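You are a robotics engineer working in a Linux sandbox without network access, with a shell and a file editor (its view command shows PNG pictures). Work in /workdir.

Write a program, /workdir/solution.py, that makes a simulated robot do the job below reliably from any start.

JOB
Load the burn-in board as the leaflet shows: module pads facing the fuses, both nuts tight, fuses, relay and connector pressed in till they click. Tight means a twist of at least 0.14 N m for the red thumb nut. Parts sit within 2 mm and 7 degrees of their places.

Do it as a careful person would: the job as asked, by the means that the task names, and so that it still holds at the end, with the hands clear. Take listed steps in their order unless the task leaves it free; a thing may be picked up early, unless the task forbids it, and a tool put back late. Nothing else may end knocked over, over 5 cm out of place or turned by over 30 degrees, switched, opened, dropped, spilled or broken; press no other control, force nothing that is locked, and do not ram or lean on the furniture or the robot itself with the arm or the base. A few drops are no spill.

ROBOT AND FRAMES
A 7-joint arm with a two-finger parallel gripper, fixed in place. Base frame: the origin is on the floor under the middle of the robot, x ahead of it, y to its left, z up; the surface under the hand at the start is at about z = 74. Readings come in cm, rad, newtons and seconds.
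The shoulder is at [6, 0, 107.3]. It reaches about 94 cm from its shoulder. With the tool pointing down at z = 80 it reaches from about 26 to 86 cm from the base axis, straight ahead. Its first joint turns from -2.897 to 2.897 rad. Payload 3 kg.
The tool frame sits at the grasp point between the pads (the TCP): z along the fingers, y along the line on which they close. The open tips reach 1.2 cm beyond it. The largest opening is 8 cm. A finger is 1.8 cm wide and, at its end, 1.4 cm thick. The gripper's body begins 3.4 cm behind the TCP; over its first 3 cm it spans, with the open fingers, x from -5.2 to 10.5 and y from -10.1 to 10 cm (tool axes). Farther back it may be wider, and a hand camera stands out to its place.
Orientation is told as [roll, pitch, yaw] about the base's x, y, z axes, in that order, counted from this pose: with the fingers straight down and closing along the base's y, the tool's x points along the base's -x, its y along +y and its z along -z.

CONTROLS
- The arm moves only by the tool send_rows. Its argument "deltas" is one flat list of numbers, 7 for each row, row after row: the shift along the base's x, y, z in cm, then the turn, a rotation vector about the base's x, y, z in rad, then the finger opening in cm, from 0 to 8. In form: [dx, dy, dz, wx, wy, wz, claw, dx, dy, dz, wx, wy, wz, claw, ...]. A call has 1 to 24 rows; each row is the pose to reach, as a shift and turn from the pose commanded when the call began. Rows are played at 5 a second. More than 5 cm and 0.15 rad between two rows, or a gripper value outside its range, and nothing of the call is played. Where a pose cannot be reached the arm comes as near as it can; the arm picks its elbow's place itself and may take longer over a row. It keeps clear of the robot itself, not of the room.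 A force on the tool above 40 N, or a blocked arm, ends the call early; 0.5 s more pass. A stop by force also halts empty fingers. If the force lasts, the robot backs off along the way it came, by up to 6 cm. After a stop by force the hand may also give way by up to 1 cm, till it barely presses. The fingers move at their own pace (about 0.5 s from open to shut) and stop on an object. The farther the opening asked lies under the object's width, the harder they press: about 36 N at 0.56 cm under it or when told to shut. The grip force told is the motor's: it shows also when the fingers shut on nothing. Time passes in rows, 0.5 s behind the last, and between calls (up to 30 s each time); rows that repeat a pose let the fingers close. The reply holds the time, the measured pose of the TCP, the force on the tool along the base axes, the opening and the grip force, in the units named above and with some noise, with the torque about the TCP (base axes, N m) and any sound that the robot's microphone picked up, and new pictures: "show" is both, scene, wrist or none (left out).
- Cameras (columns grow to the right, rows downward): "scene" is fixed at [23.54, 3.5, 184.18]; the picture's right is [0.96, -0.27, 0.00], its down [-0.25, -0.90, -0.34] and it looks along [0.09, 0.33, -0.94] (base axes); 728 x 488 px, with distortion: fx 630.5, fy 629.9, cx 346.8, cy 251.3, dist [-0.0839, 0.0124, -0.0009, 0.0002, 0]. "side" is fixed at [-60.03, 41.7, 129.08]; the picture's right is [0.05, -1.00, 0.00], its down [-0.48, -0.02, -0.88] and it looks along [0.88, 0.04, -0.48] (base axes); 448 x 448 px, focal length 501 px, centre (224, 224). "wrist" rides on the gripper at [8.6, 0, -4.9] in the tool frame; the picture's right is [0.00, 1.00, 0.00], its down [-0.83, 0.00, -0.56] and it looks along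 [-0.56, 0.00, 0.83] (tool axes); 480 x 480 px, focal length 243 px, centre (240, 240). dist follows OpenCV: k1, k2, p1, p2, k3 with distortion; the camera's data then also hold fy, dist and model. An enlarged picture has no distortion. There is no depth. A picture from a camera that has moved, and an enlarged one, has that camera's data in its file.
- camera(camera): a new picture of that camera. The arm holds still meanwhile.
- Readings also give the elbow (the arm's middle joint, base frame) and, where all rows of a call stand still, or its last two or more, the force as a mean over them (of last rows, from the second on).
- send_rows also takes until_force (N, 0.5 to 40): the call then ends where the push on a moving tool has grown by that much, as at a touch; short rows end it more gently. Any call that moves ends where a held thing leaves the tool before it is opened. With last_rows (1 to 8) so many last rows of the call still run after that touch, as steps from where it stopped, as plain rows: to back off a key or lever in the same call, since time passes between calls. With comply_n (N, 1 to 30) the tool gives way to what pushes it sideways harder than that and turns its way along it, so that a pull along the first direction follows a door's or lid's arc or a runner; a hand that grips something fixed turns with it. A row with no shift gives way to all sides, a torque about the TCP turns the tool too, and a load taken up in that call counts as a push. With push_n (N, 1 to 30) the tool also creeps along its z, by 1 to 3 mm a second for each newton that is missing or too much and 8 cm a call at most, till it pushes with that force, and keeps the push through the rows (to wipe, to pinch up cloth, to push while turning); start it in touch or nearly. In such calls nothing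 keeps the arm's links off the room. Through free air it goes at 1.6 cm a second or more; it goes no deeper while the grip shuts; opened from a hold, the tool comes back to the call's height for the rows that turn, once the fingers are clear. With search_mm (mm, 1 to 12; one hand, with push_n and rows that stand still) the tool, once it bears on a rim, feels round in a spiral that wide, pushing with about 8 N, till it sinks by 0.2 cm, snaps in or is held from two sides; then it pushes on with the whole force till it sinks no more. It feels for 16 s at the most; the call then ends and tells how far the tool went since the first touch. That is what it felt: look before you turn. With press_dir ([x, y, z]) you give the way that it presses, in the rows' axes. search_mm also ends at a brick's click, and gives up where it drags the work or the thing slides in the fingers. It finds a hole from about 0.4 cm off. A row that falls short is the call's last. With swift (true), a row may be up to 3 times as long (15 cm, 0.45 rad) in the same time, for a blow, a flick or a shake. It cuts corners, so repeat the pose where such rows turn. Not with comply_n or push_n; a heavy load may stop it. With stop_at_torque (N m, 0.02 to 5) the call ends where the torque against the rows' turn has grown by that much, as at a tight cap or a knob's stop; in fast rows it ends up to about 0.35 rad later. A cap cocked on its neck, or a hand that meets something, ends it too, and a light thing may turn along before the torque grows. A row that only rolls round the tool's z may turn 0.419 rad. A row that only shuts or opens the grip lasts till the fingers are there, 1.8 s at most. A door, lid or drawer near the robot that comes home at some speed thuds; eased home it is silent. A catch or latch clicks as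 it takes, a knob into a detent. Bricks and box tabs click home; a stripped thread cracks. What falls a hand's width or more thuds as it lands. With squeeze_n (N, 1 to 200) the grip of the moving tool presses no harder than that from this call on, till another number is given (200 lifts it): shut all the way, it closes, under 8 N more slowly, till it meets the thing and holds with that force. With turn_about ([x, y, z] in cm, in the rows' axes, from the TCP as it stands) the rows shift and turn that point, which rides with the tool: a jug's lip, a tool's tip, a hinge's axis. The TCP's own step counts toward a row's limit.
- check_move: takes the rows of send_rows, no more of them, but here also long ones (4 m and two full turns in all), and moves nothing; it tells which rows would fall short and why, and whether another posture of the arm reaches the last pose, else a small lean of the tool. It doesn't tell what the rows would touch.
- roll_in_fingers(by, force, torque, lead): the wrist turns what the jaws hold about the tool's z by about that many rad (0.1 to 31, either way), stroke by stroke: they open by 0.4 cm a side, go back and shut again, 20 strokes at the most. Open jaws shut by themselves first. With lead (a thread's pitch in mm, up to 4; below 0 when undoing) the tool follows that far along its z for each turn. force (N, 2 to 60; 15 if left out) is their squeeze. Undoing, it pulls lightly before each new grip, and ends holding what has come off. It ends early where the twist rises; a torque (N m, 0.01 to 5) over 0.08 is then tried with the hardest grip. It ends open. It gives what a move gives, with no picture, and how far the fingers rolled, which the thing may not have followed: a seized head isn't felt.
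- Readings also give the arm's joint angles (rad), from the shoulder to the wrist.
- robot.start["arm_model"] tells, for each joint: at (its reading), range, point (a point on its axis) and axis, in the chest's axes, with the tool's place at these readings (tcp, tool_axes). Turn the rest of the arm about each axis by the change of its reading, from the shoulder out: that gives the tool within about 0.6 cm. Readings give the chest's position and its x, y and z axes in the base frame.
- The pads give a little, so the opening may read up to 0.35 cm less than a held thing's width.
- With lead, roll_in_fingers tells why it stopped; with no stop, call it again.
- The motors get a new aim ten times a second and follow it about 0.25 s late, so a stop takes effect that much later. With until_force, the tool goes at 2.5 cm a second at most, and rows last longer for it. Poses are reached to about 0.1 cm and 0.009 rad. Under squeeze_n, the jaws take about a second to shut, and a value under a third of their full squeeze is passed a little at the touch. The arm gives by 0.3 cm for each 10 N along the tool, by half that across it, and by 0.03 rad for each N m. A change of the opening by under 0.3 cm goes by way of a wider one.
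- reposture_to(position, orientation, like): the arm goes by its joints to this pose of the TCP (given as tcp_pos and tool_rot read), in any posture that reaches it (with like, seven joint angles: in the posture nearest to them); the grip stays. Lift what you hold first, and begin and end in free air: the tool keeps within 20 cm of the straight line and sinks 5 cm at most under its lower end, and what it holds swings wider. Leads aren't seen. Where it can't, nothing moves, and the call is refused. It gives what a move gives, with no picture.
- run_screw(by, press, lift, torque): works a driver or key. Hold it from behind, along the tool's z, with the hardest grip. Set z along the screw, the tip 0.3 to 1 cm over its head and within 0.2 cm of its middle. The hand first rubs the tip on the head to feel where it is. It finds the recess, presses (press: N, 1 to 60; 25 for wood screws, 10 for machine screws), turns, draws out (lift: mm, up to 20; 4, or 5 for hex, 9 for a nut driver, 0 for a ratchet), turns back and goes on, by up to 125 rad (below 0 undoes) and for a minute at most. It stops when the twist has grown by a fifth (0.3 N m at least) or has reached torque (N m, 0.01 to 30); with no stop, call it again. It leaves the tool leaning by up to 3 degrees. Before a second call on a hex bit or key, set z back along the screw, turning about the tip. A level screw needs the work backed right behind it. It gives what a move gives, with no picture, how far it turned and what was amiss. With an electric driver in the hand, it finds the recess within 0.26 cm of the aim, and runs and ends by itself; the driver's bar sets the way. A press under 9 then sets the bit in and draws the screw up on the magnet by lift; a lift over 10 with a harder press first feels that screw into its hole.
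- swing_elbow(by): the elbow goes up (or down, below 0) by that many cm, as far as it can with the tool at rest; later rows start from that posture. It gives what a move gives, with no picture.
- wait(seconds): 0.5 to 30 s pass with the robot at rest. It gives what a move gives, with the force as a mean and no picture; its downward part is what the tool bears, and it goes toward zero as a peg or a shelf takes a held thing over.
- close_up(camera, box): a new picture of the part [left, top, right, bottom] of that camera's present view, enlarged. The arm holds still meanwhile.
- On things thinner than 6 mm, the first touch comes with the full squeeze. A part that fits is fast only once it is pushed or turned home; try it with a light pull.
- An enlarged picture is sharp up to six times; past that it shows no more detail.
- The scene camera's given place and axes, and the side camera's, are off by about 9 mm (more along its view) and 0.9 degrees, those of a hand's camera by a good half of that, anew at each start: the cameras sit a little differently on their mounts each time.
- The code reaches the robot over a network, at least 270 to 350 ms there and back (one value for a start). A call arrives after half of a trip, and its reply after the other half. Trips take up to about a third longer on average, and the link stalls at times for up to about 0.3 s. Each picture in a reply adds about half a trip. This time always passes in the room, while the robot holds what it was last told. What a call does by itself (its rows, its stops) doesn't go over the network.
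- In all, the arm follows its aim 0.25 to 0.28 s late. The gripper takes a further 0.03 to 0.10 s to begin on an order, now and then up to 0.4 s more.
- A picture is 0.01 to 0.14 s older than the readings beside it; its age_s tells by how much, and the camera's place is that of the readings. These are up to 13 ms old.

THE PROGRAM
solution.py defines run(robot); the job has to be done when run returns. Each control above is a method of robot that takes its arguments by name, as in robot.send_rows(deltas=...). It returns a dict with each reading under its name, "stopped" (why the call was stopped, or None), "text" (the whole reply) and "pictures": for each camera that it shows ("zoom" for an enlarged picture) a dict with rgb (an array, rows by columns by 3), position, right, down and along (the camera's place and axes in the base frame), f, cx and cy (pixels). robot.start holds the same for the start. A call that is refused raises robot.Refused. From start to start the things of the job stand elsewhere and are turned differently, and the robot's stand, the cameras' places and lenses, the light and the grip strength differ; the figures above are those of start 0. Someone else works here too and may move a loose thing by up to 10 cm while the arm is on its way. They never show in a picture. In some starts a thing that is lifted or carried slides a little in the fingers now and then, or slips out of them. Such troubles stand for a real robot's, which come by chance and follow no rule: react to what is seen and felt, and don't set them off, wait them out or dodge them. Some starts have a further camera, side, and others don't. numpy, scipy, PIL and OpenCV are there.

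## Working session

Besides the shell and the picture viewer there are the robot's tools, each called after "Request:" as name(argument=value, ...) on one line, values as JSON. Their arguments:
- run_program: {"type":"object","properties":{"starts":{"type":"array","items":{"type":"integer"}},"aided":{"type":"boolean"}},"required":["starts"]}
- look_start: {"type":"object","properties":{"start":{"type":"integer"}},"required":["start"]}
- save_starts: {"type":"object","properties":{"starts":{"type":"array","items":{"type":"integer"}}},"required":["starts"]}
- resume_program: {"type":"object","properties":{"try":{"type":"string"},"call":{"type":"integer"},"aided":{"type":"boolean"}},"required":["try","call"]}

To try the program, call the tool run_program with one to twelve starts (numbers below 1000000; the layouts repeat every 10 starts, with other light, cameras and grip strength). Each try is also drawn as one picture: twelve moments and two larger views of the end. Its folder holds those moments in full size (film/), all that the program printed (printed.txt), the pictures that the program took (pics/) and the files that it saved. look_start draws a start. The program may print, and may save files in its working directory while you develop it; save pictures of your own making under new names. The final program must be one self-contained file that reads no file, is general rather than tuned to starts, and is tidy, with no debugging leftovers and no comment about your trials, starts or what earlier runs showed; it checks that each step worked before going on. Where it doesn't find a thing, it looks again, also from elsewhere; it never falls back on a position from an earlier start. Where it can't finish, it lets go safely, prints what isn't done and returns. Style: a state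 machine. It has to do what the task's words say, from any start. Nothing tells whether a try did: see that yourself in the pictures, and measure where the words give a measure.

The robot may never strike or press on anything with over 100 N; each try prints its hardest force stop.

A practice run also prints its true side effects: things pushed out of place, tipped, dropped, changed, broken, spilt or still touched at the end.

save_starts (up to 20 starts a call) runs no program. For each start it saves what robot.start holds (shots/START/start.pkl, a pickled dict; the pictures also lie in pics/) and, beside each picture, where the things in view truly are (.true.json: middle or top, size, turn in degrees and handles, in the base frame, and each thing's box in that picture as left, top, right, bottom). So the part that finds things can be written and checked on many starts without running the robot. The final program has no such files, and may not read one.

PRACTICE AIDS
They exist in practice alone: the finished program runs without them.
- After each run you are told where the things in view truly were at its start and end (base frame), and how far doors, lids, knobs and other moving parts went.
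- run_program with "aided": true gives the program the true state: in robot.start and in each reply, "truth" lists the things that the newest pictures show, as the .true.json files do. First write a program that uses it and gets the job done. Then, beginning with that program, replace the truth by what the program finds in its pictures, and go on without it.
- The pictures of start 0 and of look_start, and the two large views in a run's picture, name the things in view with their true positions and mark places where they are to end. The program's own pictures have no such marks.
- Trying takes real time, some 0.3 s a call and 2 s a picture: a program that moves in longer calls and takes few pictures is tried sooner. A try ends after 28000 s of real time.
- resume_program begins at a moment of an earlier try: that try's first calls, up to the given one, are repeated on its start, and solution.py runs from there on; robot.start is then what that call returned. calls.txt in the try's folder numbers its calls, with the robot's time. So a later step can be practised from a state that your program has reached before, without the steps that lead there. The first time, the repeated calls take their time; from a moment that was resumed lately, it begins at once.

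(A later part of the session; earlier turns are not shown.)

```bash
cd /workdir; cat src/30_vision.py
```

```text
# -------------------------------------------------------------------------------------- vision

# Hue, its half width (both in degrees) and the least saturation of each paint.
PAINTS = {"red": (2, 15, 0.4), "orange": (27, 12, 0.4), "yellow": (50, 13, 0.42), "green": (132, 32, 0.26),
          "blue": (219, 18, 0.38), "purple": (278, 28, 0.26)}
ALIKE = {"dark green": ("green", "black"), "black": ("dark green",), "white": ("metal", "cream"), "metal": ("white",)}


class Colours:
    """Tells how well pixels match a named colour, from 0 to 1."""

    def __init__(self, rgb):
        red, green, blue = np.moveaxis(np.asarray(rgb, np.float32), -1, 0)
        self.value = np.maximum(np.maximum(red, green), blue)
        self.warmth = red - (green + blue) / 2
        self.chroma, self.hue = cv2.cartToPolar(self.warmth, (green - blue) * np.float32(0.866), angleInDegrees=True)
        self.saturation = self.chroma / (self.value + 10)

    def like(self, colour):
        if colour in PAINTS:
            hue, width, least = PAINTS[colour]
            off = np.abs(np.abs(self.hue - (hue + 180) % 360) - 180)
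            return ramp(off, width + 3, width - 3) * ramp(self.saturation, least - 0.07, least + 0.07)
        if colour == "black":
            return ramp(self.value, 125, 70) * ramp(self.chroma, 30, 18)
        if colour == "dark green":
            return np.maximum(self.like("green"), ramp(self.value, 85, 55) * ramp(self.chroma, 30, 18))
        if colour in ("white", "metal"):
            return ramp(self.value, 70, 200) * ramp(self.saturation, 0.3, 0.2) * ramp(self.warmth, -14, -2)
        if colour == "cream":
            return ramp(self.value, 70, 130) * ramp(self.warmth, -5, 12)
        return np.zeros(self.value.shape, np.float32)


class View:
    """A picture and the camera that took it; `mount` corrects the place that was told."""

    def __init__(self, picture, mount=None, gain=1.0):
        axes = np.array([picture["right"], picture["down"], picture["along"]]).T
        self.told = Pose(picture["position"], Rotation.from_matrix(axes).as_matrix())
        self.pose = self.told @ (mount or Pose())
        self.focal = np.array([picture["f"], picture.get("fy", picture["f"])])
        self.centre = np.array([picture["cx"], picture["cy"]]) - 0.5
        self.bend = np.array(picture.get("dist", (0, 0)))[:2]
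        self.rgb = (picture["rgb"] * gain).astype(np.float32)
        self.size = np.array(self.rgb.shape[1::-1])
        self.wide = self.focal[0] < 0.6 * self.size[0]
        self.tool, self.blockers = None, []

    def project(self, points, pose=None):
        local = (pose or self.pose).inv @ points
        flat = local[..., :2] / np.maximum(local[..., 2:], 1e-3)
        if self.bend.any():
            square = np.minimum((flat ** 2).sum(-1, keepdims=True), 1.0)
            flat = flat * (1 + self.bend[0] * square + self.bend[1] * square ** 2)
        return flat * self.focal + self.centre

    def rays(self, pixels):
        flat = (np.atleast_2d(pixels) - self.centre) / self.focal
        return unit(np.c_[flat, np.ones(len(flat))] @ self.pose.rot.T)

    def at_height(self, pixel, z):
        ray = self.rays(pixel)[0]
        return self.pose.pos + ray * (z - self.pose.pos[2]) / min(ray[2], -1e-3)

    def scale(self, point):
        """Pixels per cm at a point."""
        return self.focal[0] / max((self.pose.inv @ point)[2], 1.0)

    def shows(self, pixels, margin=0):
        return ((pixels >= margin) & (pixels <= self.size - 1 - margin)).all(-1)

    def sample(self, pixels):
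        return cv2.remap(self.rgb, pixels.astype(np.float32), None, cv2.INTER_LINEAR,
                         borderMode=cv2.BORDER_REPLICATE)

    def cast(self, things, pixels):
        """The distance and colour of what each pixel should show of the (shape, pose) things."""
        rays = self.rays(pixels)
        nearest, colours = np.full(len(rays), np.inf), np.full(len(rays), "", object)
        for shape, pose in things:
            distance, colour = shape.cast(pose.inv @ self.pose.pos, rays @ pose.rot)
            first = distance < nearest
            nearest[first], colours[first] = distance[first], colour[first]
        return nearest, colours


Outline = namedtuple("Outline", "edges fractions points normals offsets weights expected")


def find_outline(view, shape, pose, reach, others=()):
    """Pair points on the shape's visible outline with the colour edges within reach (cm) of them."""
    scale = view.scale(pose @ shape.middle)
    spacing = max(4 / scale, shape.radius / 40)
    edges, fractions = shape.contour(pose.inv @ view.pose.pos, spacing)
    points = shape.on_edges(edges, fractions)
    pixels = view.project(pose @ points)
    seen = view.shows(pixels, 6)
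    edges, fractions, points, pixels = edges[seen], fractions[seen], points[seen], pixels[seen]
    tangents = unit(view.project(pose @ shape.on_edges(edges, fractions + 0.01)) - pixels)
    normals = np.c_[-tangents[:, 1], tangents[:, 0]]

    distance = np.linalg.norm(pose @ points - view.pose.pos, axis=1)
    blockers = [*others, *view.blockers]
    things = [(shape, pose), *blockers]
    near_a, side_a = view.cast(things, pixels - 1.5 * normals)
    near_b, side_b = view.cast(things, pixels + 1.5 * normals)
    seen = (side_a != side_b) & (np.maximum(near_a, near_b) > distance - 0.15)
    for side in (-4, 0, 4):
        seen &= view.cast(blockers, pixels + side * normals)[0] > distance - 0.05
    edges, fractions, points, pixels, normals, side_a, side_b = (
        values[seen] for values in (edges, fractions, points, pixels, normals, side_a, side_b))
    if not seen.any():
        return Outline(edges, fractions, points, normals, np.zeros(0), np.zeros(0), 0)

    span, depth = int(np.ceil(max(reach * scale, 2))), 3
    steps = np.arange(-span - depth, span + depth + 1)
    profile = view.sample(pixels[:, None] + steps[:, None] * normals[:, None])
    colours = Colours(profile)
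    match = np.zeros(profile.shape[:2], np.float32)
    for colour in {*side_a, *side_b}:
        sign = (side_a == colour).astype(np.float32) - (side_b == colour)
        match += sign[:, None] * colours.like(colour)
    drop = cv2.filter2D(match, -1, np.float32([[1] * depth + [0] + [-1] * depth]) / depth)
    slope = np.linalg.norm(np.gradient(profile, axis=1), axis=2)
    shiny = (side_a == "metal") | (side_b == "metal")
    drop[shiny] = np.maximum(drop[shiny], np.minimum(slope[shiny] / 40, 0.5))
    merit = np.minimum(drop, 1) * np.minimum(slope / 25, 1) ** 0.5 * (1 - 0.3 * (steps / (span + depth)) ** 2)
    best = merit[:, depth:-depth].argmax(1) + depth
    rows = np.arange(len(best))
    window = best[:, None] + np.arange(-2, 3)
    mass = slope[rows[:, None], window] ** 2 + 1e-6
    shift = (mass * steps[window]).sum(1) / mass.sum(1)
    offsets = (pixels * normals).sum(1) + shift
    weights = ramp(merit[rows, best], 0.08, 0.4)
    return Outline(edges, fractions, points, normals, offsets, weights, len(points))


def misfit(view, outline, pose, camera=None):
    """The signed distances, in cm at the thing, between a posed outline and its edges."""
    pixels = view.project(pose @ outline.points, camera)
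    return ((pixels * outline.normals).sum(1) - outline.offsets) / view.scale(pose.pos)


def solve(residuals, count, weights, softness):
    """A few robust Gauss-Newton steps on `count` unknowns that start at zero."""
    x = np.zeros(count)
    for _ in range(3):
        now = residuals(x)
        slopes = np.array([residuals(x + step) - now for step in np.eye(count) * 1e-4]).T / 1e-4
        weighted = slopes.T * (weights / (1 + (now / softness) ** 2))
        x = x - np.linalg.solve(weighted @ slopes + 1e-2 * np.eye(count), weighted @ now)
    return x


FREE = np.eye(6)
LEVEL = FREE[[0, 1, 2, 5]]
SLIDING = FREE[[0, 1, 5]]
ROCKING = FREE[[0, 1, 3, 4, 5]]


def fit(views, shape, pose, freedom=FREE, reaches=(0.3, 0.2, 0.12, 0.07, 0.05), others=()):
    """Refine a pose along the given freedoms; also gives the share of the outline that agrees."""
    share = 0.0
    for reach in reaches:
        outlines = [find_outline(view, shape, pose, reach, others) for view in views]
        weights = np.concatenate([outline.weights for outline in outlines])
        if weights.sum() < 8:
            return pose, 0.0

        def residuals(x, start=pose, outlines=outlines):
            moved = start.nudged(x @ freedom)
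            return np.concatenate([misfit(view, line, moved) for view, line in zip(views, outlines)])

        x = solve(residuals, len(freedom), weights, reach / 3)
        slack = max(0.035, 1.2 / min(view.scale(pose.pos) for view in views))
        share = float(np.mean((np.abs(residuals(x)) < slack) & (weights > 0.2)))
        pose = pose.nudged(x @ freedom)
    return pose, share


class Plan:
    """A picture redrawn as seen from above on a level plane, `half` cm to each side of a point.

    The colours that the `known` things account for are left out of its maps; without `labels`,
    those of the trays' labels are kept, since a part may stand on one.
    """

    def __init__(self, view, middle, half, density, known=(), labels=True):
        self.eye, self.middle, self.density = view.pose.pos, np.asarray(middle, float), density
        self.radius = int(half * density)
        steps = np.arange(-self.radius, self.radius + 1) / density
        self.points = self.middle + np.stack([*np.meshgrid(steps, steps), np.zeros((len(steps),) * 2)], -1)
        pixels = view.project(self.points)
        self.seen = view.shows(pixels)
        self.colours = Colours(view.sample(pixels))
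        self.taken = [(None if shape is LEAFLET else piece.colour, hull) for shape, pose in known
                      if np.linalg.norm((pose @ shape.middle - self.middle)[:2]) < 1.5 * half + shape.radius + 4
                      for piece, hull in zip(shape.pieces, self.hulls(shape, pose, self.radius))
                      if labels or piece is not LABEL]
        self.taken += [(None, hull) for thing in view.blockers for hull in self.hulls(*thing, self.radius)]

    def map(self, colour):
        taken = np.zeros(self.seen.shape, np.uint8)
        for own, hull in self.taken:
            if own in (None, colour, *ALIKE.get(colour, ())):
                cv2.fillConvexPoly(taken, hull, 1, shift=3)
        taken = cv2.dilate(taken, np.ones((2 * round(0.12 * self.density) + 1,) * 2, np.uint8))
        return self.colours.like(colour) * (self.seen & (taken == 0))

    def hulls(self, shape, pose, radius):
        """The outlines of a thing's pieces, in eighths of a cell, where the middle is at `radius`."""
        rays = pose @ shape.points - self.eye
        flat = self.eye + rays * (self.middle[2] - self.eye[2]) / np.minimum(rays[:, 2:], -1e-2)
        cells = np.round(((flat - self.middle)[:, :2] * self.density + radius) * 8).astype(np.int32)
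        return [cv2.convexHull(corners) for corners in np.split(cells, shape.splits)]

    def paint(self, shape, pose, radius):
        """The colour numbers (from 1) that a thing shows within `radius` cells of the middle."""
        labels = np.zeros((2 * radius + 1,) * 2, np.uint8)
        from_below = (pose.inv @ self.eye)[2] < shape.middle[2]
        hulls = list(zip(shape.pieces, self.hulls(shape, pose, radius)))
        for piece, hull in sorted(hulls, key=lambda item: item[0].low, reverse=bool(from_below)):
            cv2.fillConvexPoly(labels, hull, shape.colours.index(piece.colour) + 1 if piece.colour else 0, shift=3)
        return labels


def search(view, shape, guesses, slack, known=()):
    """Slide each guessed pose by up to `slack` cm till its colours match; (score, pose), best first."""
    middle = guesses[0] @ shape.middle
    density = float(np.clip(24 / shape.radius, 3, 14))
    slant = np.linalg.norm(middle - view.pose.pos) / (view.pose.pos[2] - middle[2])
    radius = int((shape.radius * np.clip(slant, 1, 2) * 1.1 + 0.4) * density)
    plan = Plan(view, middle, radius / density + slack, density, known, labels=False)
    size, shifts = cv2.getOptimalDFTSize(2 * plan.radius + 1), 2 * (plan.radius - radius) + 1

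    def spectrum(image):
        return cv2.dft(cv2.copyMakeBorder(image.astype(np.float32), 0, size - len(image), 0, size - len(image), 0))

    maps = [spectrum(plan.map(colour)) for colour in shape.colours]
    margin = np.ones((2 * max(2, round(0.22 * density)) + 1,) * 2, np.uint8)
    found = []
    for guess in guesses:
        labels = plan.paint(shape, guess, radius)
        total, weights = np.zeros((size, size), np.float32), 1e-6
        for number, seen in enumerate(maps, 1):
            inside = (labels == number).astype(np.uint8)
            count = cv2.countNonZero(inside)
            if count >= 8:
                around = cv2.dilate(inside, margin) - inside
                template = (inside / count - around / max(cv2.countNonZero(around), 1)) * count ** 0.5
                total += cv2.mulSpectrums(seen, spectrum(template), 0, conjB=True)
                weights += count ** 0.5
        scores = cv2.idft(total, flags=cv2.DFT_REAL_OUTPUT | cv2.DFT_SCALE)[:shifts, :shifts] / weights
        _, score, _, cell = cv2.minMaxLoc(scores)
        found.append((score, guess.shifted(np.r_[(np.array(cell) + radius - plan.radius) / density, 0])))
    return sorted(found, key=lambda item: -item[0])


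Patch = namedtuple("Patch", "middle area size yaw")


def blobs(plan, colour):
    """The patches of a colour, largest first."""
    mask = (cv2.GaussianBlur(plan.map(colour), None, 0.15 * plan.density) > 0.4).astype(np.uint8)
    thin = 2 * round(0.2 * plan.density) + 1
    mask = cv2.morphologyEx(mask, cv2.MORPH_OPEN, cv2.getStructuringElement(cv2.MORPH_ELLIPSE, (thin, thin)))
    patches = []
    for contour in cv2.findContours(mask, cv2.RETR_EXTERNAL, cv2.CHAIN_APPROX_SIMPLE)[0]:
        middle, size, angle = cv2.minAreaRect(contour)
        patches.append(Patch(plan.middle + np.r_[(np.array(middle) - plan.radius) / plan.density, 0],
                             cv2.contourArea(contour) / plan.density ** 2, np.array(size) / plan.density, angle * DEG))
    return sorted(patches, key=lambda patch: -patch.area)


def spot_board(view):
    """The best (score, pose) for the board in a wide picture."""
    below = np.r_[np.clip(view.at_height(view.centre, TABLE_GUESS)[:2], -60, 60), TABLE_GUESS + BOARD_HEIGHT]
    best = (0.0, None)
    for patch in [patch for patch in blobs(Plan(view, below, 90, 3), "green") if 60 < patch.area < 700][:2]:
        guesses = [flat_pose(*patch.middle, yaw) for yaw in np.arange(0, 360, 5) * DEG]
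        best = max(best, search(view, BOARD, guesses, 6)[0], key=lambda item: item[0])
    return best


def calibrate(views, board):
    """The hand camera's mounting error and the board's pose, from several views of the board."""
    outlines, used = [], []
    for view in views:
        guesses = [board.nudged(np.r_[0, 0, 0, 0, 0, yaw]) for yaw in np.arange(-4, 5, 2) * DEG]
        pose, _ = fit([view], BOARD, search(view, BOARD, guesses, 2.5)[0][1], LEVEL, (0.6, 0.4, 0.25))
        pose, share = fit([view], BOARD, pose, FREE, (0.25, 0.15, 0.1))
        if share > 0.5:
            outlines.append(find_outline(view, BOARD, pose, 0.1))
            used.append(view)
    if len(used) < len(views) - 1:
        return None

    def residuals(x):
        pose = board.nudged(x[6:] @ LEVEL)
        misfits = [misfit(view, line, pose, view.told @ Pose().nudged(x[:6])) * line.weights
                   for view, line in zip(used, outlines)]
        return np.concatenate([*misfits, [0.5 * (pose.pos[2] - BOARD_HEIGHT - TABLE_GUESS)]])

    result = least_squares(residuals, np.zeros(10), loss="soft_l1", f_scale=0.03)
    if np.median(np.abs(result.fun)) > 0.04:
        return None
    return Pose().nudged(result.x[:6]), board.nudged(result.x[6:] @ LEVEL)
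```

```bash
cd /workdir; cat src/35_world.py src/40_arm.py
```

```text
# --------------------------------------------------------------------------------------- world

TABLE_COLOUR = np.array([128, 143, 150])


def white_balance(view, board):
    """The gains that give the table before and behind the board its usual colour."""
    spots = np.array([(x, y, -BOARD_HEIGHT) for x in range(-12, 13) for y in (-16, -14, -12, 11, 13)])
    return TABLE_COLOUR / np.maximum(np.median(view.sample(view.project(board @ spots)[None])[0], axis=0), 30)


class Terrain:
    """How high the things stand over each spot of the table."""

    CELL = 0.1
    CORNER, SIZE = np.array([-75, -35]), np.array([1500, 800])

    def __init__(self, table, things, heights=None):
        self.table = table
        self.heights = np.zeros(self.SIZE, np.float32) if heights is None else heights.copy()
        self.widened = {}
        for shape, pose in things:
            self._add(shape, table.inv @ pose)

    def _cells(self, points):
        return np.clip(np.round((points[..., :2] - self.CORNER) / self.CELL).astype(int), 0, self.SIZE - 1)

    def _add(self, shape, pose):
        for index, corners in enumerate(shape.corners):
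            cells = self._cells(pose @ corners)
            (x0, y0), (x1, y1) = cells.min(0), cells.max(0) + 1
            spots = np.moveaxis(np.mgrid[x0:x1, y0:y1], 0, -1) * self.CELL + self.CORNER
            origins = pose.inv @ np.concatenate([spots, np.full((*spots.shape[:2], 1), 100)], -1)
            patch = self.heights[x0:x1, y0:y1]
            np.maximum(patch, 100 - shape.entry(index, origins, -pose.rot[2]), out=patch)

    def heights_within(self, margin):
        if margin not in self.widened:
            size = 2 * round(margin / self.CELL) + 1
            around = cv2.getStructuringElement(cv2.MORPH_ELLIPSE if margin < 1 else cv2.MORPH_RECT, (size, size))
            self.widened[margin] = cv2.dilate(self.heights, around)
        return self.widened[margin]

    def intrusion(self, points, margin):
        """How far the points would have to rise to lie over all that is within margin of them."""
        local = self.table.inv @ points
        return float((self.heights_within(margin)[tuple(self._cells(local).T)] - local[:, 2]).max())

    def floor(self, point):
        """The point on the surface that a small part would rest on there."""
        x, y = self._cells(self.table.inv @ point)
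        patch = self.heights[max(x - 8, 0):x + 9, max(y - 8, 0):y + 9]
        return np.r_[point[:2], self.table.pos[2] + np.median(patch)]


class Part:
    """One of the parts: where it is, whether it is set in, and how often it has given trouble."""

    def __init__(self, kind, pose):
        self.kind, self.pose = kind, pose
        self.installed, self.troubles = False, 0

    @property
    def middle(self):
        return self.pose @ self.kind.shape.middle


class World:
    """All that is known to be on the table."""

    def __init__(self, board):
        self.board = self.laid_board = board
        self.table = board.raised(-BOARD_HEIGHT)
        self.fixtures = {shape: board @ usual for shape, _, usual in FIXTURES}
        self.clutter, self.parts, self.refuted = [], [], []
        self.ground = self.lay_ground()

    def lay_ground(self):
        self.laid_board = self.board
        installed = [(part.kind.shape, part.pose) for part in self.parts if part.installed]
        return Terrain(self.table, [(BOARD, self.board), *self.fixtures.items(), *installed])

    def install(self, part):
        part.installed = True
        self.ground = self.lay_ground()

    def things(self, but=None):
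        parts = [(part.kind.shape, part.pose) for part in self.parts if part is not but]
        return [(BOARD, self.board), *self.fixtures.items(), *parts]

    def terrain(self, but=None):
        parts = [(part.kind.shape, part.pose) for part in self.loose() if part is not but]
        return Terrain(self.table, parts + self.clutter, self.ground.heights)

    def loose(self, kind=None):
        return [part for part in self.parts if not part.installed and kind in (None, part.kind)]

    def missing(self, kind):
        return kind.count - sum(part.kind is kind for part in self.parts)

    def move_board(self, board):
        """Take a new pose for the board, and for all that is set into it."""
        for part in self.parts:
            if part.installed:
                part.pose = board @ self.board.inv @ part.pose
        self.board = board
        if np.abs(self.laid_board.step_to(board) * (1, 1, 1, 10, 10, 10)).max() > 0.08:
            self.ground = self.lay_ground()

    def track_board(self, view, start=None):
        """Follow the board, which slides a little as it is worked on; tells whether it was seen."""
        start = start or self.board
        others = [(part.kind.shape, start @ self.board.inv @ part.pose if part.installed else part.pose)
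                  for part in self.parts]
        board, share = fit([view], BOARD, start, SLIDING, (0.5, 0.3, 0.15, 0.1, 0.07), others)
        self.share = share
        if share > 0.5:
            self.move_board(board)
        return share > 0.5

    def find_board(self, view):
        """Place the board anew from a picture of all of it; tells whether it was seen."""
        guesses = [self.board.nudged(np.r_[0, 0, 0, 0, 0, yaw]) for yaw in np.arange(-30, 31, 3) * DEG]
        return self.track_board(view) or self.track_board(view, search(view, BOARD, guesses, 12)[0][1])

    def find_fixtures(self, views):
        """Place the trays and the leaflet; tells whether all were seen."""
        shares = []
        for shape, mark, usual in FIXTURES:
            guesses = [(self.board @ usual).nudged(np.r_[0, 0, 0, 0, 0, yaw]) for yaw in np.arange(-24, 25, 2) * DEG]
            starts = [self.fixtures[shape], *(search(view, mark, guesses, 14)[0][1] for view in views if view.wide)]
            fits = [fit(views, shape, start, SLIDING, (2, 1, 0.5, 0.25, 0.12)) for start in starts]
            self.fixtures[shape], share = max(fits, key=lambda result: result[1])
            shares.append(share)
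        self.ground = self.lay_ground()
        return min(shares) > 0.3

    def unexplained(self, view, colours):
        """For each colour the patches of it in a view that none of the known things accounts for."""
        middle = view.at_height(view.size / 2, self.table.pos[2] + 1)
        scale = view.scale(middle)
        plan = Plan(view, middle, min(0.7 * view.size[0] / scale, 60), min(scale, 10), self.things())
        return {colour: blobs(plan, colour) for colour in colours}

    def best_poses(self, kind, rests, view, point, slack, count, known):
        """The few best (score, pose) of a part resting near a point, each in another rest or yaw."""
        floor = self.ground.floor(point)
        step = min(15 * DEG, 0.7 / kind.shape.radius)
        guesses = [kind.resting(turn(EZ * yaw) @ rest, floor) for rest in rests for yaw in kind.yaws(rest, step)]
        best = []
        for score, pose in search(view, kind.shape, guesses, slack, known):
            if all(kind.difference(pose, other)[1] > 0.5 for _, other in best):
                best.append((score, pose))
                if len(best) == count:
                    break
        return best

    def put_down(self, kind, pose):
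        """The pose moved up or down onto the surface under it."""
        return kind.resting(pose.rot, self.ground.floor(pose @ kind.shape.middle))

    def sightings(self, view, kinds, rests, freedom):
        """(merit, part) for each way to explain a patch of colour in a view as a missing part."""
        kinds = [kind for kind in kinds if self.missing(kind) and view.wide == (kind is PLATE)]
        patches = self.unexplained(view, {cue for kind in kinds for cue in kind.cues}) if kinds else {}
        known = self.things()
        for kind in kinds:
            radius, tried = kind.shape.radius, []
            for patch in (patch for cue in kind.cues for patch in patches[cue]):
                if not (radius ** 2 / 14 < patch.area < 8 * radius ** 2 and view.shows(view.project(patch.middle), 15)
                        and all(np.linalg.norm(patch.middle - other) > 0.6 * radius for other in tried)):
                    continue
                tried.append(patch.middle)
                poses = self.best_poses(kind, kind.rests[:rests], view, patch.middle, 0.8 + 0.5 * radius, 3, known)
                for score, pose in poses:
                    if score > max(0.5 * kind.contrast, 0.8 * poses[0][0]):
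                        pose, share = fit([view], kind.shape, self.put_down(kind, pose), freedom,
                                          (0.5, 0.25, 0.12), known)
                        part = Part(kind, pose)
                        doubt = sum(old.kind is kind and self.overlap(part, old) for old in self.refuted)
                        yield score * share / kind.contrast * 0.75 ** doubt, part

    def find_parts(self, views):
        """Add the missing parts that the views show: first those that plainly rest as usual."""
        for kinds, rests, freedom, least in (([PLATE], 1, FREE, 0.3), (KINDS, 1, SLIDING, 0.62),
                                             (KINDS, None, SLIDING, 0.5), (KINDS, None, ROCKING, 0.35)):
            found = [sighting for view in views for sighting in self.sightings(view, kinds, rests, freedom)]
            for merit, part in sorted(found, key=lambda sighting: -sighting[0]):
                if merit > least and self.missing(part.kind) and not any(self.overlap(part, old) for old in self.parts):
                    if part.kind is PLATE:
                        part.pose = fit(views, PLATE.shape, part.pose, FREE, (1, 0.5, 0.25, 0.12), self.things())[0]
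                    self.parts.append(part)

    def locate(self, part, views):
        """Place a part exactly from close views in two directions; tells whether it is there."""
        kind, others = part.kind, self.things(but=part)
        rests = kind.rests[:1 if kind is PLATE else None]
        starts = [self.put_down(kind, pose) for _, pose in self.best_poses(kind, rests, views[0], part.middle, 2.5, 4, others)]
        fits = [fit(views, kind.shape, start, FREE, (0.6, 0.4, 0.25, 0.15, 0.1), others) for start in (part.pose, *starts)]
        pose, share = max(fits, key=lambda result: result[1])
        part.share = share
        if share < 0.45 or not -1.0 < self.terrain(but=part).intrusion(pose @ kind.points, 0.3) < 1.5:
            return False
        pose = kind.squared(pose, self.board.rot[:, 0])
        ups = [(same.rot.T @ rest[2]) for rest in kind.rests for same in kind.symmetries]
        up = pose.rot @ max(ups, key=lambda up: up @ pose.rot[2])
        resting = self.put_down(kind, pose.swung(align(up, EZ), pose @ kind.shape.middle))
        shift, angle = kind.difference(pose, resting)
        part.snap = f"{shift:.2f} {angle:.3f}"
        if shift < 0.12 and angle * kind.shape.radius < 0.12:
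            pose = fit(views, kind.shape, resting, SLIDING, (0.12, 0.07), others)[0]
        part.pose = kind.squared(pose, self.board.rot[:, 0])
        return True

    def locate_in_hand(self, part, view):
        """Place a held part exactly, allowing for its having slid; tells whether it was seen."""
        shape, others, axes = part.kind.shape, self.things(but=part), view.tool.rot.T
        sliding = np.block([[axes, np.zeros((3, 3))], [np.zeros(3), axes[1]]])
        level = np.r_[sliding[[0, 1, 3]], FREE[5:]] if part.kind is PLATE else sliding[:2] if part.kind.round else sliding[[0, 1, 3]]
        pose, share = fit([view], shape, part.pose, level, (0.25, 0.15, 0.1, 0.06), others)
        if share < 0.45 or part.kind.difference(pose, part.pose)[0] > 0.13:
            starts = [part.pose.swung(turn(axes[1] * angle), view.tool.pos).shifted(axes[0] * x + axes[2] * z)
                      for x, z, angle in ((0, 0, 0), (0, 0.5, 0), (0.5, 0, 0), (-0.5, 0, 0), (0, 0, 0.3), (0, 0, -0.3))]
            fits = [fit([view], shape, start, sliding, (0.5, 0.3, 0.2, 0.1, 0.06), others) for start in starts]
            pose, share = max(fits, key=lambda result: result[1])
        part.share, part.snap = share, f"{(axes @ (pose @ shape.middle - part.middle)).round(2)} {(axes @ part.pose.step_to(pose)[3:]).round(3)}"
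        if share > 0.4:
            part.pose = pose
        return share > 0.4

    @staticmethod
    def overlap(a, b):
        if np.linalg.norm(a.middle - b.middle) > a.kind.shape.radius + b.kind.shape.radius:
            return False
        a, b = sorted((a, b), key=lambda part: part.kind.shape.radius)
        return np.mean(b.kind.shape.distance(b.pose.inv @ a.pose @ a.kind.points) < 0.15) > 0.2

    def find_clutter(self, views):
        """Keep the fingers off whatever else is brightly coloured, such as leads."""
        self.clutter = []
        for view in (view for view in views if not view.wide):
            for patches in self.unexplained(view, PAINTS).values():
                for patch in (patch for patch in patches if patch.area > 1.5):
                    shape = Shape(box("", 0, 0, *(patch.size + 0.6), -1, 0.3))
                    self.clutter.append((shape, flat_pose(*patch.middle, patch.yaw)))


# ----------------------------------------------------------------------------------------- arm

TOOL_DOWN = np.diag([-1.0, 1.0, -1.0])
CAMERA = Pose((8.6, 0, -4.96), np.array([(0, 1, 0), (-0.8268, 0, -0.5625), (-0.5625, 0, 0.8268)]).T)
CAMERA_FOCAL, CAMERA_SIZE = 242.6, 480
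ROW_SHIFT, ROW_TURN, ROW_ROLL, ROWS_A_CALL = 4.5, 0.14, 0.41, 20
TWIST_MIDDLE = 0.785  # the middle of the last joint's range, as a yaw counted from the arm's own heading


def tool_rotation(yaw, lean=(0, 0, 0)):
    return turn(lean) @ turn(EZ * yaw) @ TOOL_DOWN


def lean_and_yaw(rot):
    lean = align(-EZ, rot[:, 2])
    return turn_vector(lean), heading((lean.T @ rot @ TOOL_DOWN)[:, 0])


def nearest_turn(angle, near):
    return near + (angle - near + np.pi) % (2 * np.pi) - np.pi


class Waypoint(namedtuple("Waypoint", "pos lean yaw")):
    """A tool pose whose yaw keeps count of whole turns, so that the last joint stays in its range."""

    def at_least(self, z):
        return self._replace(pos=np.r_[self.pos[:2], max(self.pos[2], z)])


def rows_through(waypoints):
    """Poses a row apart along straight lines between waypoints, with a pause at each."""
    poses = []
    for start, end in zip(waypoints, waypoints[1:]):
        shift, lean, yaw = (b - a for a, b in zip(start, end))
        count = int(np.ceil(max(np.linalg.norm(shift) / ROW_SHIFT, (np.linalg.norm(lean) + abs(yaw)) / ROW_TURN) - 1e-3))
        poses += [Pose(start.pos + shift * t, tool_rotation(start.yaw + yaw * t, start.lean + lean * t))
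                  for t in np.minimum(np.arange(1, count + 2) / max(count, 1), 1)] if count else []
    return poses


class Kinematics:
    """The arm's joints, to tell beforehand whether and how a pose can be reached."""

    def __init__(self, start):
        model = start["arm_model"]
        chest = Pose(start["chest position"], np.array(start["chest axes"]).T)
        self.zero, self.limits = np.array(model["at"]), np.array(model["range"])
        self.points, self.axes = chest @ model["point"], unit(np.array(model["axis"]) @ chest.rot.T)
        self.tool = chest @ Pose(model["tcp"], np.array(model["tool_axes"]).T)
        self.shoulder = self.points[0]

    def forward(self, joints):
        """The tool's pose, and a point on and the direction of each joint's axis."""
        moved, points, axes = Pose(), [], []
        for angle, point, axis in zip(joints - self.zero, self.points, self.axes):
            points.append(moved @ point)
            axes.append(moved.rot @ axis)
            rot = turn(axis * angle)
            moved = moved @ Pose(point - rot @ point, rot)
        return moved @ self.tool, np.array(points), np.array(axes)

    def azimuth(self, point):
        return heading(point - self.shoulder)

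    def distance(self, point):
        return float(np.linalg.norm((point - self.shoulder)[:2]))

    def solve(self, pose):
        """Joint angles for a pose, clear of the limits and in the arm's usual posture; or None."""
        azimuth = self.azimuth(pose.pos - 20 * pose.rot[:, 2])
        twist = nearest_turn(lean_and_yaw(pose.rot)[1] - azimuth, TWIST_MIDDLE)
        low, high = self.limits[:, 0] + 0.1, self.limits[:, 1] - 0.1
        low[[2, 4]], high[[2, 4]] = (-0.6, -1.4), (0.6, 1.4)
        joints = np.clip([azimuth, 0.5, 0, 2.0, 0, 0.6, -twist], low, high)
        weight = np.array([1, 1, 1, 30, 30, 30])
        for _ in range(25):
            tool, points, axes = self.forward(joints)
            error = tool.step_to(pose) * weight
            if np.linalg.norm(error) < 0.05:
                return joints
            ease = np.array([1, 1, 0.3, 1, 1, 1, 1]) * np.where((joints <= low) | (joints >= high), 0.05, 1)
            slopes = np.c_[np.cross(axes, tool.pos - points), axes].T * weight[:, None] * ease
            step = ease * (slopes.T @ np.linalg.solve(slopes @ slopes.T + 2 * np.eye(6), error))
            joints = np.clip(joints + step / max(1, np.abs(step).max() / 0.4), low, high)
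        return None


class Arm:
    """Moves and pictures, in absolute poses."""

    def __init__(self, robot):
        self.robot = robot
        self.reading = robot.start
        self.kinematics = Kinematics(robot.start)
        self.mount, self.gain = Pose(), 1.0
        self.bias, self.biases = np.zeros(3), []
        self.aim = self.pose
        self.opening = min(self.width, 8.0)
        self.heard = ""

    @property
    def pose(self):
        rot = Rotation.from_euler("xyz", self.reading["tool_rot"]).as_matrix()
        return Pose(self.reading["tcp_pos"] + self.bias, rot @ TOOL_DOWN)

    @property
    def joints(self):
        return np.array(self.reading["joint angles"])

    @property
    def width(self):
        return self.reading["width"]

    @property
    def force(self):
        return np.array(self.reading.get("mean force", self.reading["ft_force"]))

    def call(self, control, **arguments):
        """Run a control that leaves the tool at a place of its own choosing."""
        self.reading = getattr(self.robot, control)(**arguments)
        self.aim = self.pose
        self.heard += str(self.reading.get("sound", ""))
        return self.reading

    def play(self, poses, **options):
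        """Send poses as rows; gives the reason for a stop, or None."""
        for first in range(0, len(poses), ROWS_A_CALL):
            rows = poses[first:first + ROWS_A_CALL]
            deltas = [float(value) for pose in rows for value in (*self.aim.step_to(pose), self.opening)]
            self.call("send_rows", deltas=deltas, **options)
            if self.reading["stopped"]:
                return self.reading["stopped"]
            if "push_n" not in options:
                self.aim = rows[-1]
        return None

    def line(self, goal, pace=ROW_SHIFT, **options):
        """Go straight from the commanded pose to a goal, by `pace` cm a row."""
        step = self.aim.step_to(goal)
        count = int(max(np.linalg.norm(step[:3]) / pace, np.linalg.norm(step[3:]) / ROW_TURN)) + 1
        return self.play([self.aim.nudged(step * row / count) for row in range(1, count + 1)], **options)

    def shift(self, height, pace=ROW_SHIFT, **options):
        return self.line(self.aim.raised(height), pace, **options)

    def through(self, waypoints):
        """Go through free air by way of waypoints."""
        stopped = self.play(rows_through(waypoints))
        lag = self.aim.step_to(self.pose)
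        self.aim = self.aim.nudged(lag * (0.3 if np.linalg.norm(lag[:3]) < 1 else 1))
        return stopped

    def waypoint(self, pose, joints):
        """A pose as a waypoint, with the yaw on the turn that these joint angles give it."""
        lean, yaw = lean_and_yaw(pose.rot)
        return Waypoint(pose.pos, lean, nearest_turn(yaw, self.kinematics.azimuth(pose.pos) - joints[6]))

    def settle(self, goal, tolerance, tries=4):
        """Work off the joints' stiction until the tool stands over the goal."""
        for _ in range(tries):
            error = self.pose.step_to(goal)
            twisted = np.linalg.norm(error[3:]) > 0.009
            if np.linalg.norm(error[:2]) < tolerance and abs(error[2]) < 3 * tolerance and not twisted:
                break
            self.play([self.aim.nudged(error * np.repeat([0.7, 0.7 * twisted], 3))])

    def roll(self, angle, opening, shift=None, **options):
        """Shift, set the fingers and then turn the tool about the vertical; gives the reason for a stop, or None."""
        rows = [] if shift is None else [(*shift, 0, 0, 0, self.opening)]
        shift = np.zeros(3) if shift is None else shift
        rows += [(*shift, 0, 0, yaw, opening) for yaw in np.linspace(0, angle, int(abs(angle) / ROW_ROLL) + 2)]
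        start, self.opening = self.aim, opening
        if not self.call("send_rows", deltas=[float(value) for row in rows for value in row], **options)["stopped"]:
            self.aim = start.nudged(np.array(rows[-1][:6]))
        return self.reading["stopped"]

    def grip(self, opening):
        self.opening = float(np.clip(opening, 0, 8))
        return self.play([self.aim])

    def look(self, point=None, half=None):
        """A picture from the hand, enlarged to show `half` cm to each side of a point."""
        if point is None:
            picture = self.robot.camera(camera="wrist")["pictures"]["wrist"]
        else:
            local = (self.pose @ CAMERA @ self.mount).inv @ point
            scale = CAMERA_FOCAL / max(local[2], 3.0)
            size = np.clip(half * scale, CAMERA_SIZE / 12, CAMERA_SIZE / 2)
            middle = np.clip(CAMERA_SIZE / 2 + local[:2] * scale, size, CAMERA_SIZE - size)
            corners = [float(value) for value in (*(middle - size), *(middle + size))]
            picture = self.robot.close_up(camera="wrist", box=corners)["pictures"]["zoom"]
        view = View(picture, self.mount, self.gain)
        view.tool = view.told @ CAMERA.inv
        view.blockers = [(fingers(self.width), view.tool)]
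        # The tool's reading is a little off from the camera's, by which all things are placed.
        self.biases.append(view.tool.pos - self.reading["tcp_pos"])
        self.bias = np.median(self.biases, axis=0)
        return view
```

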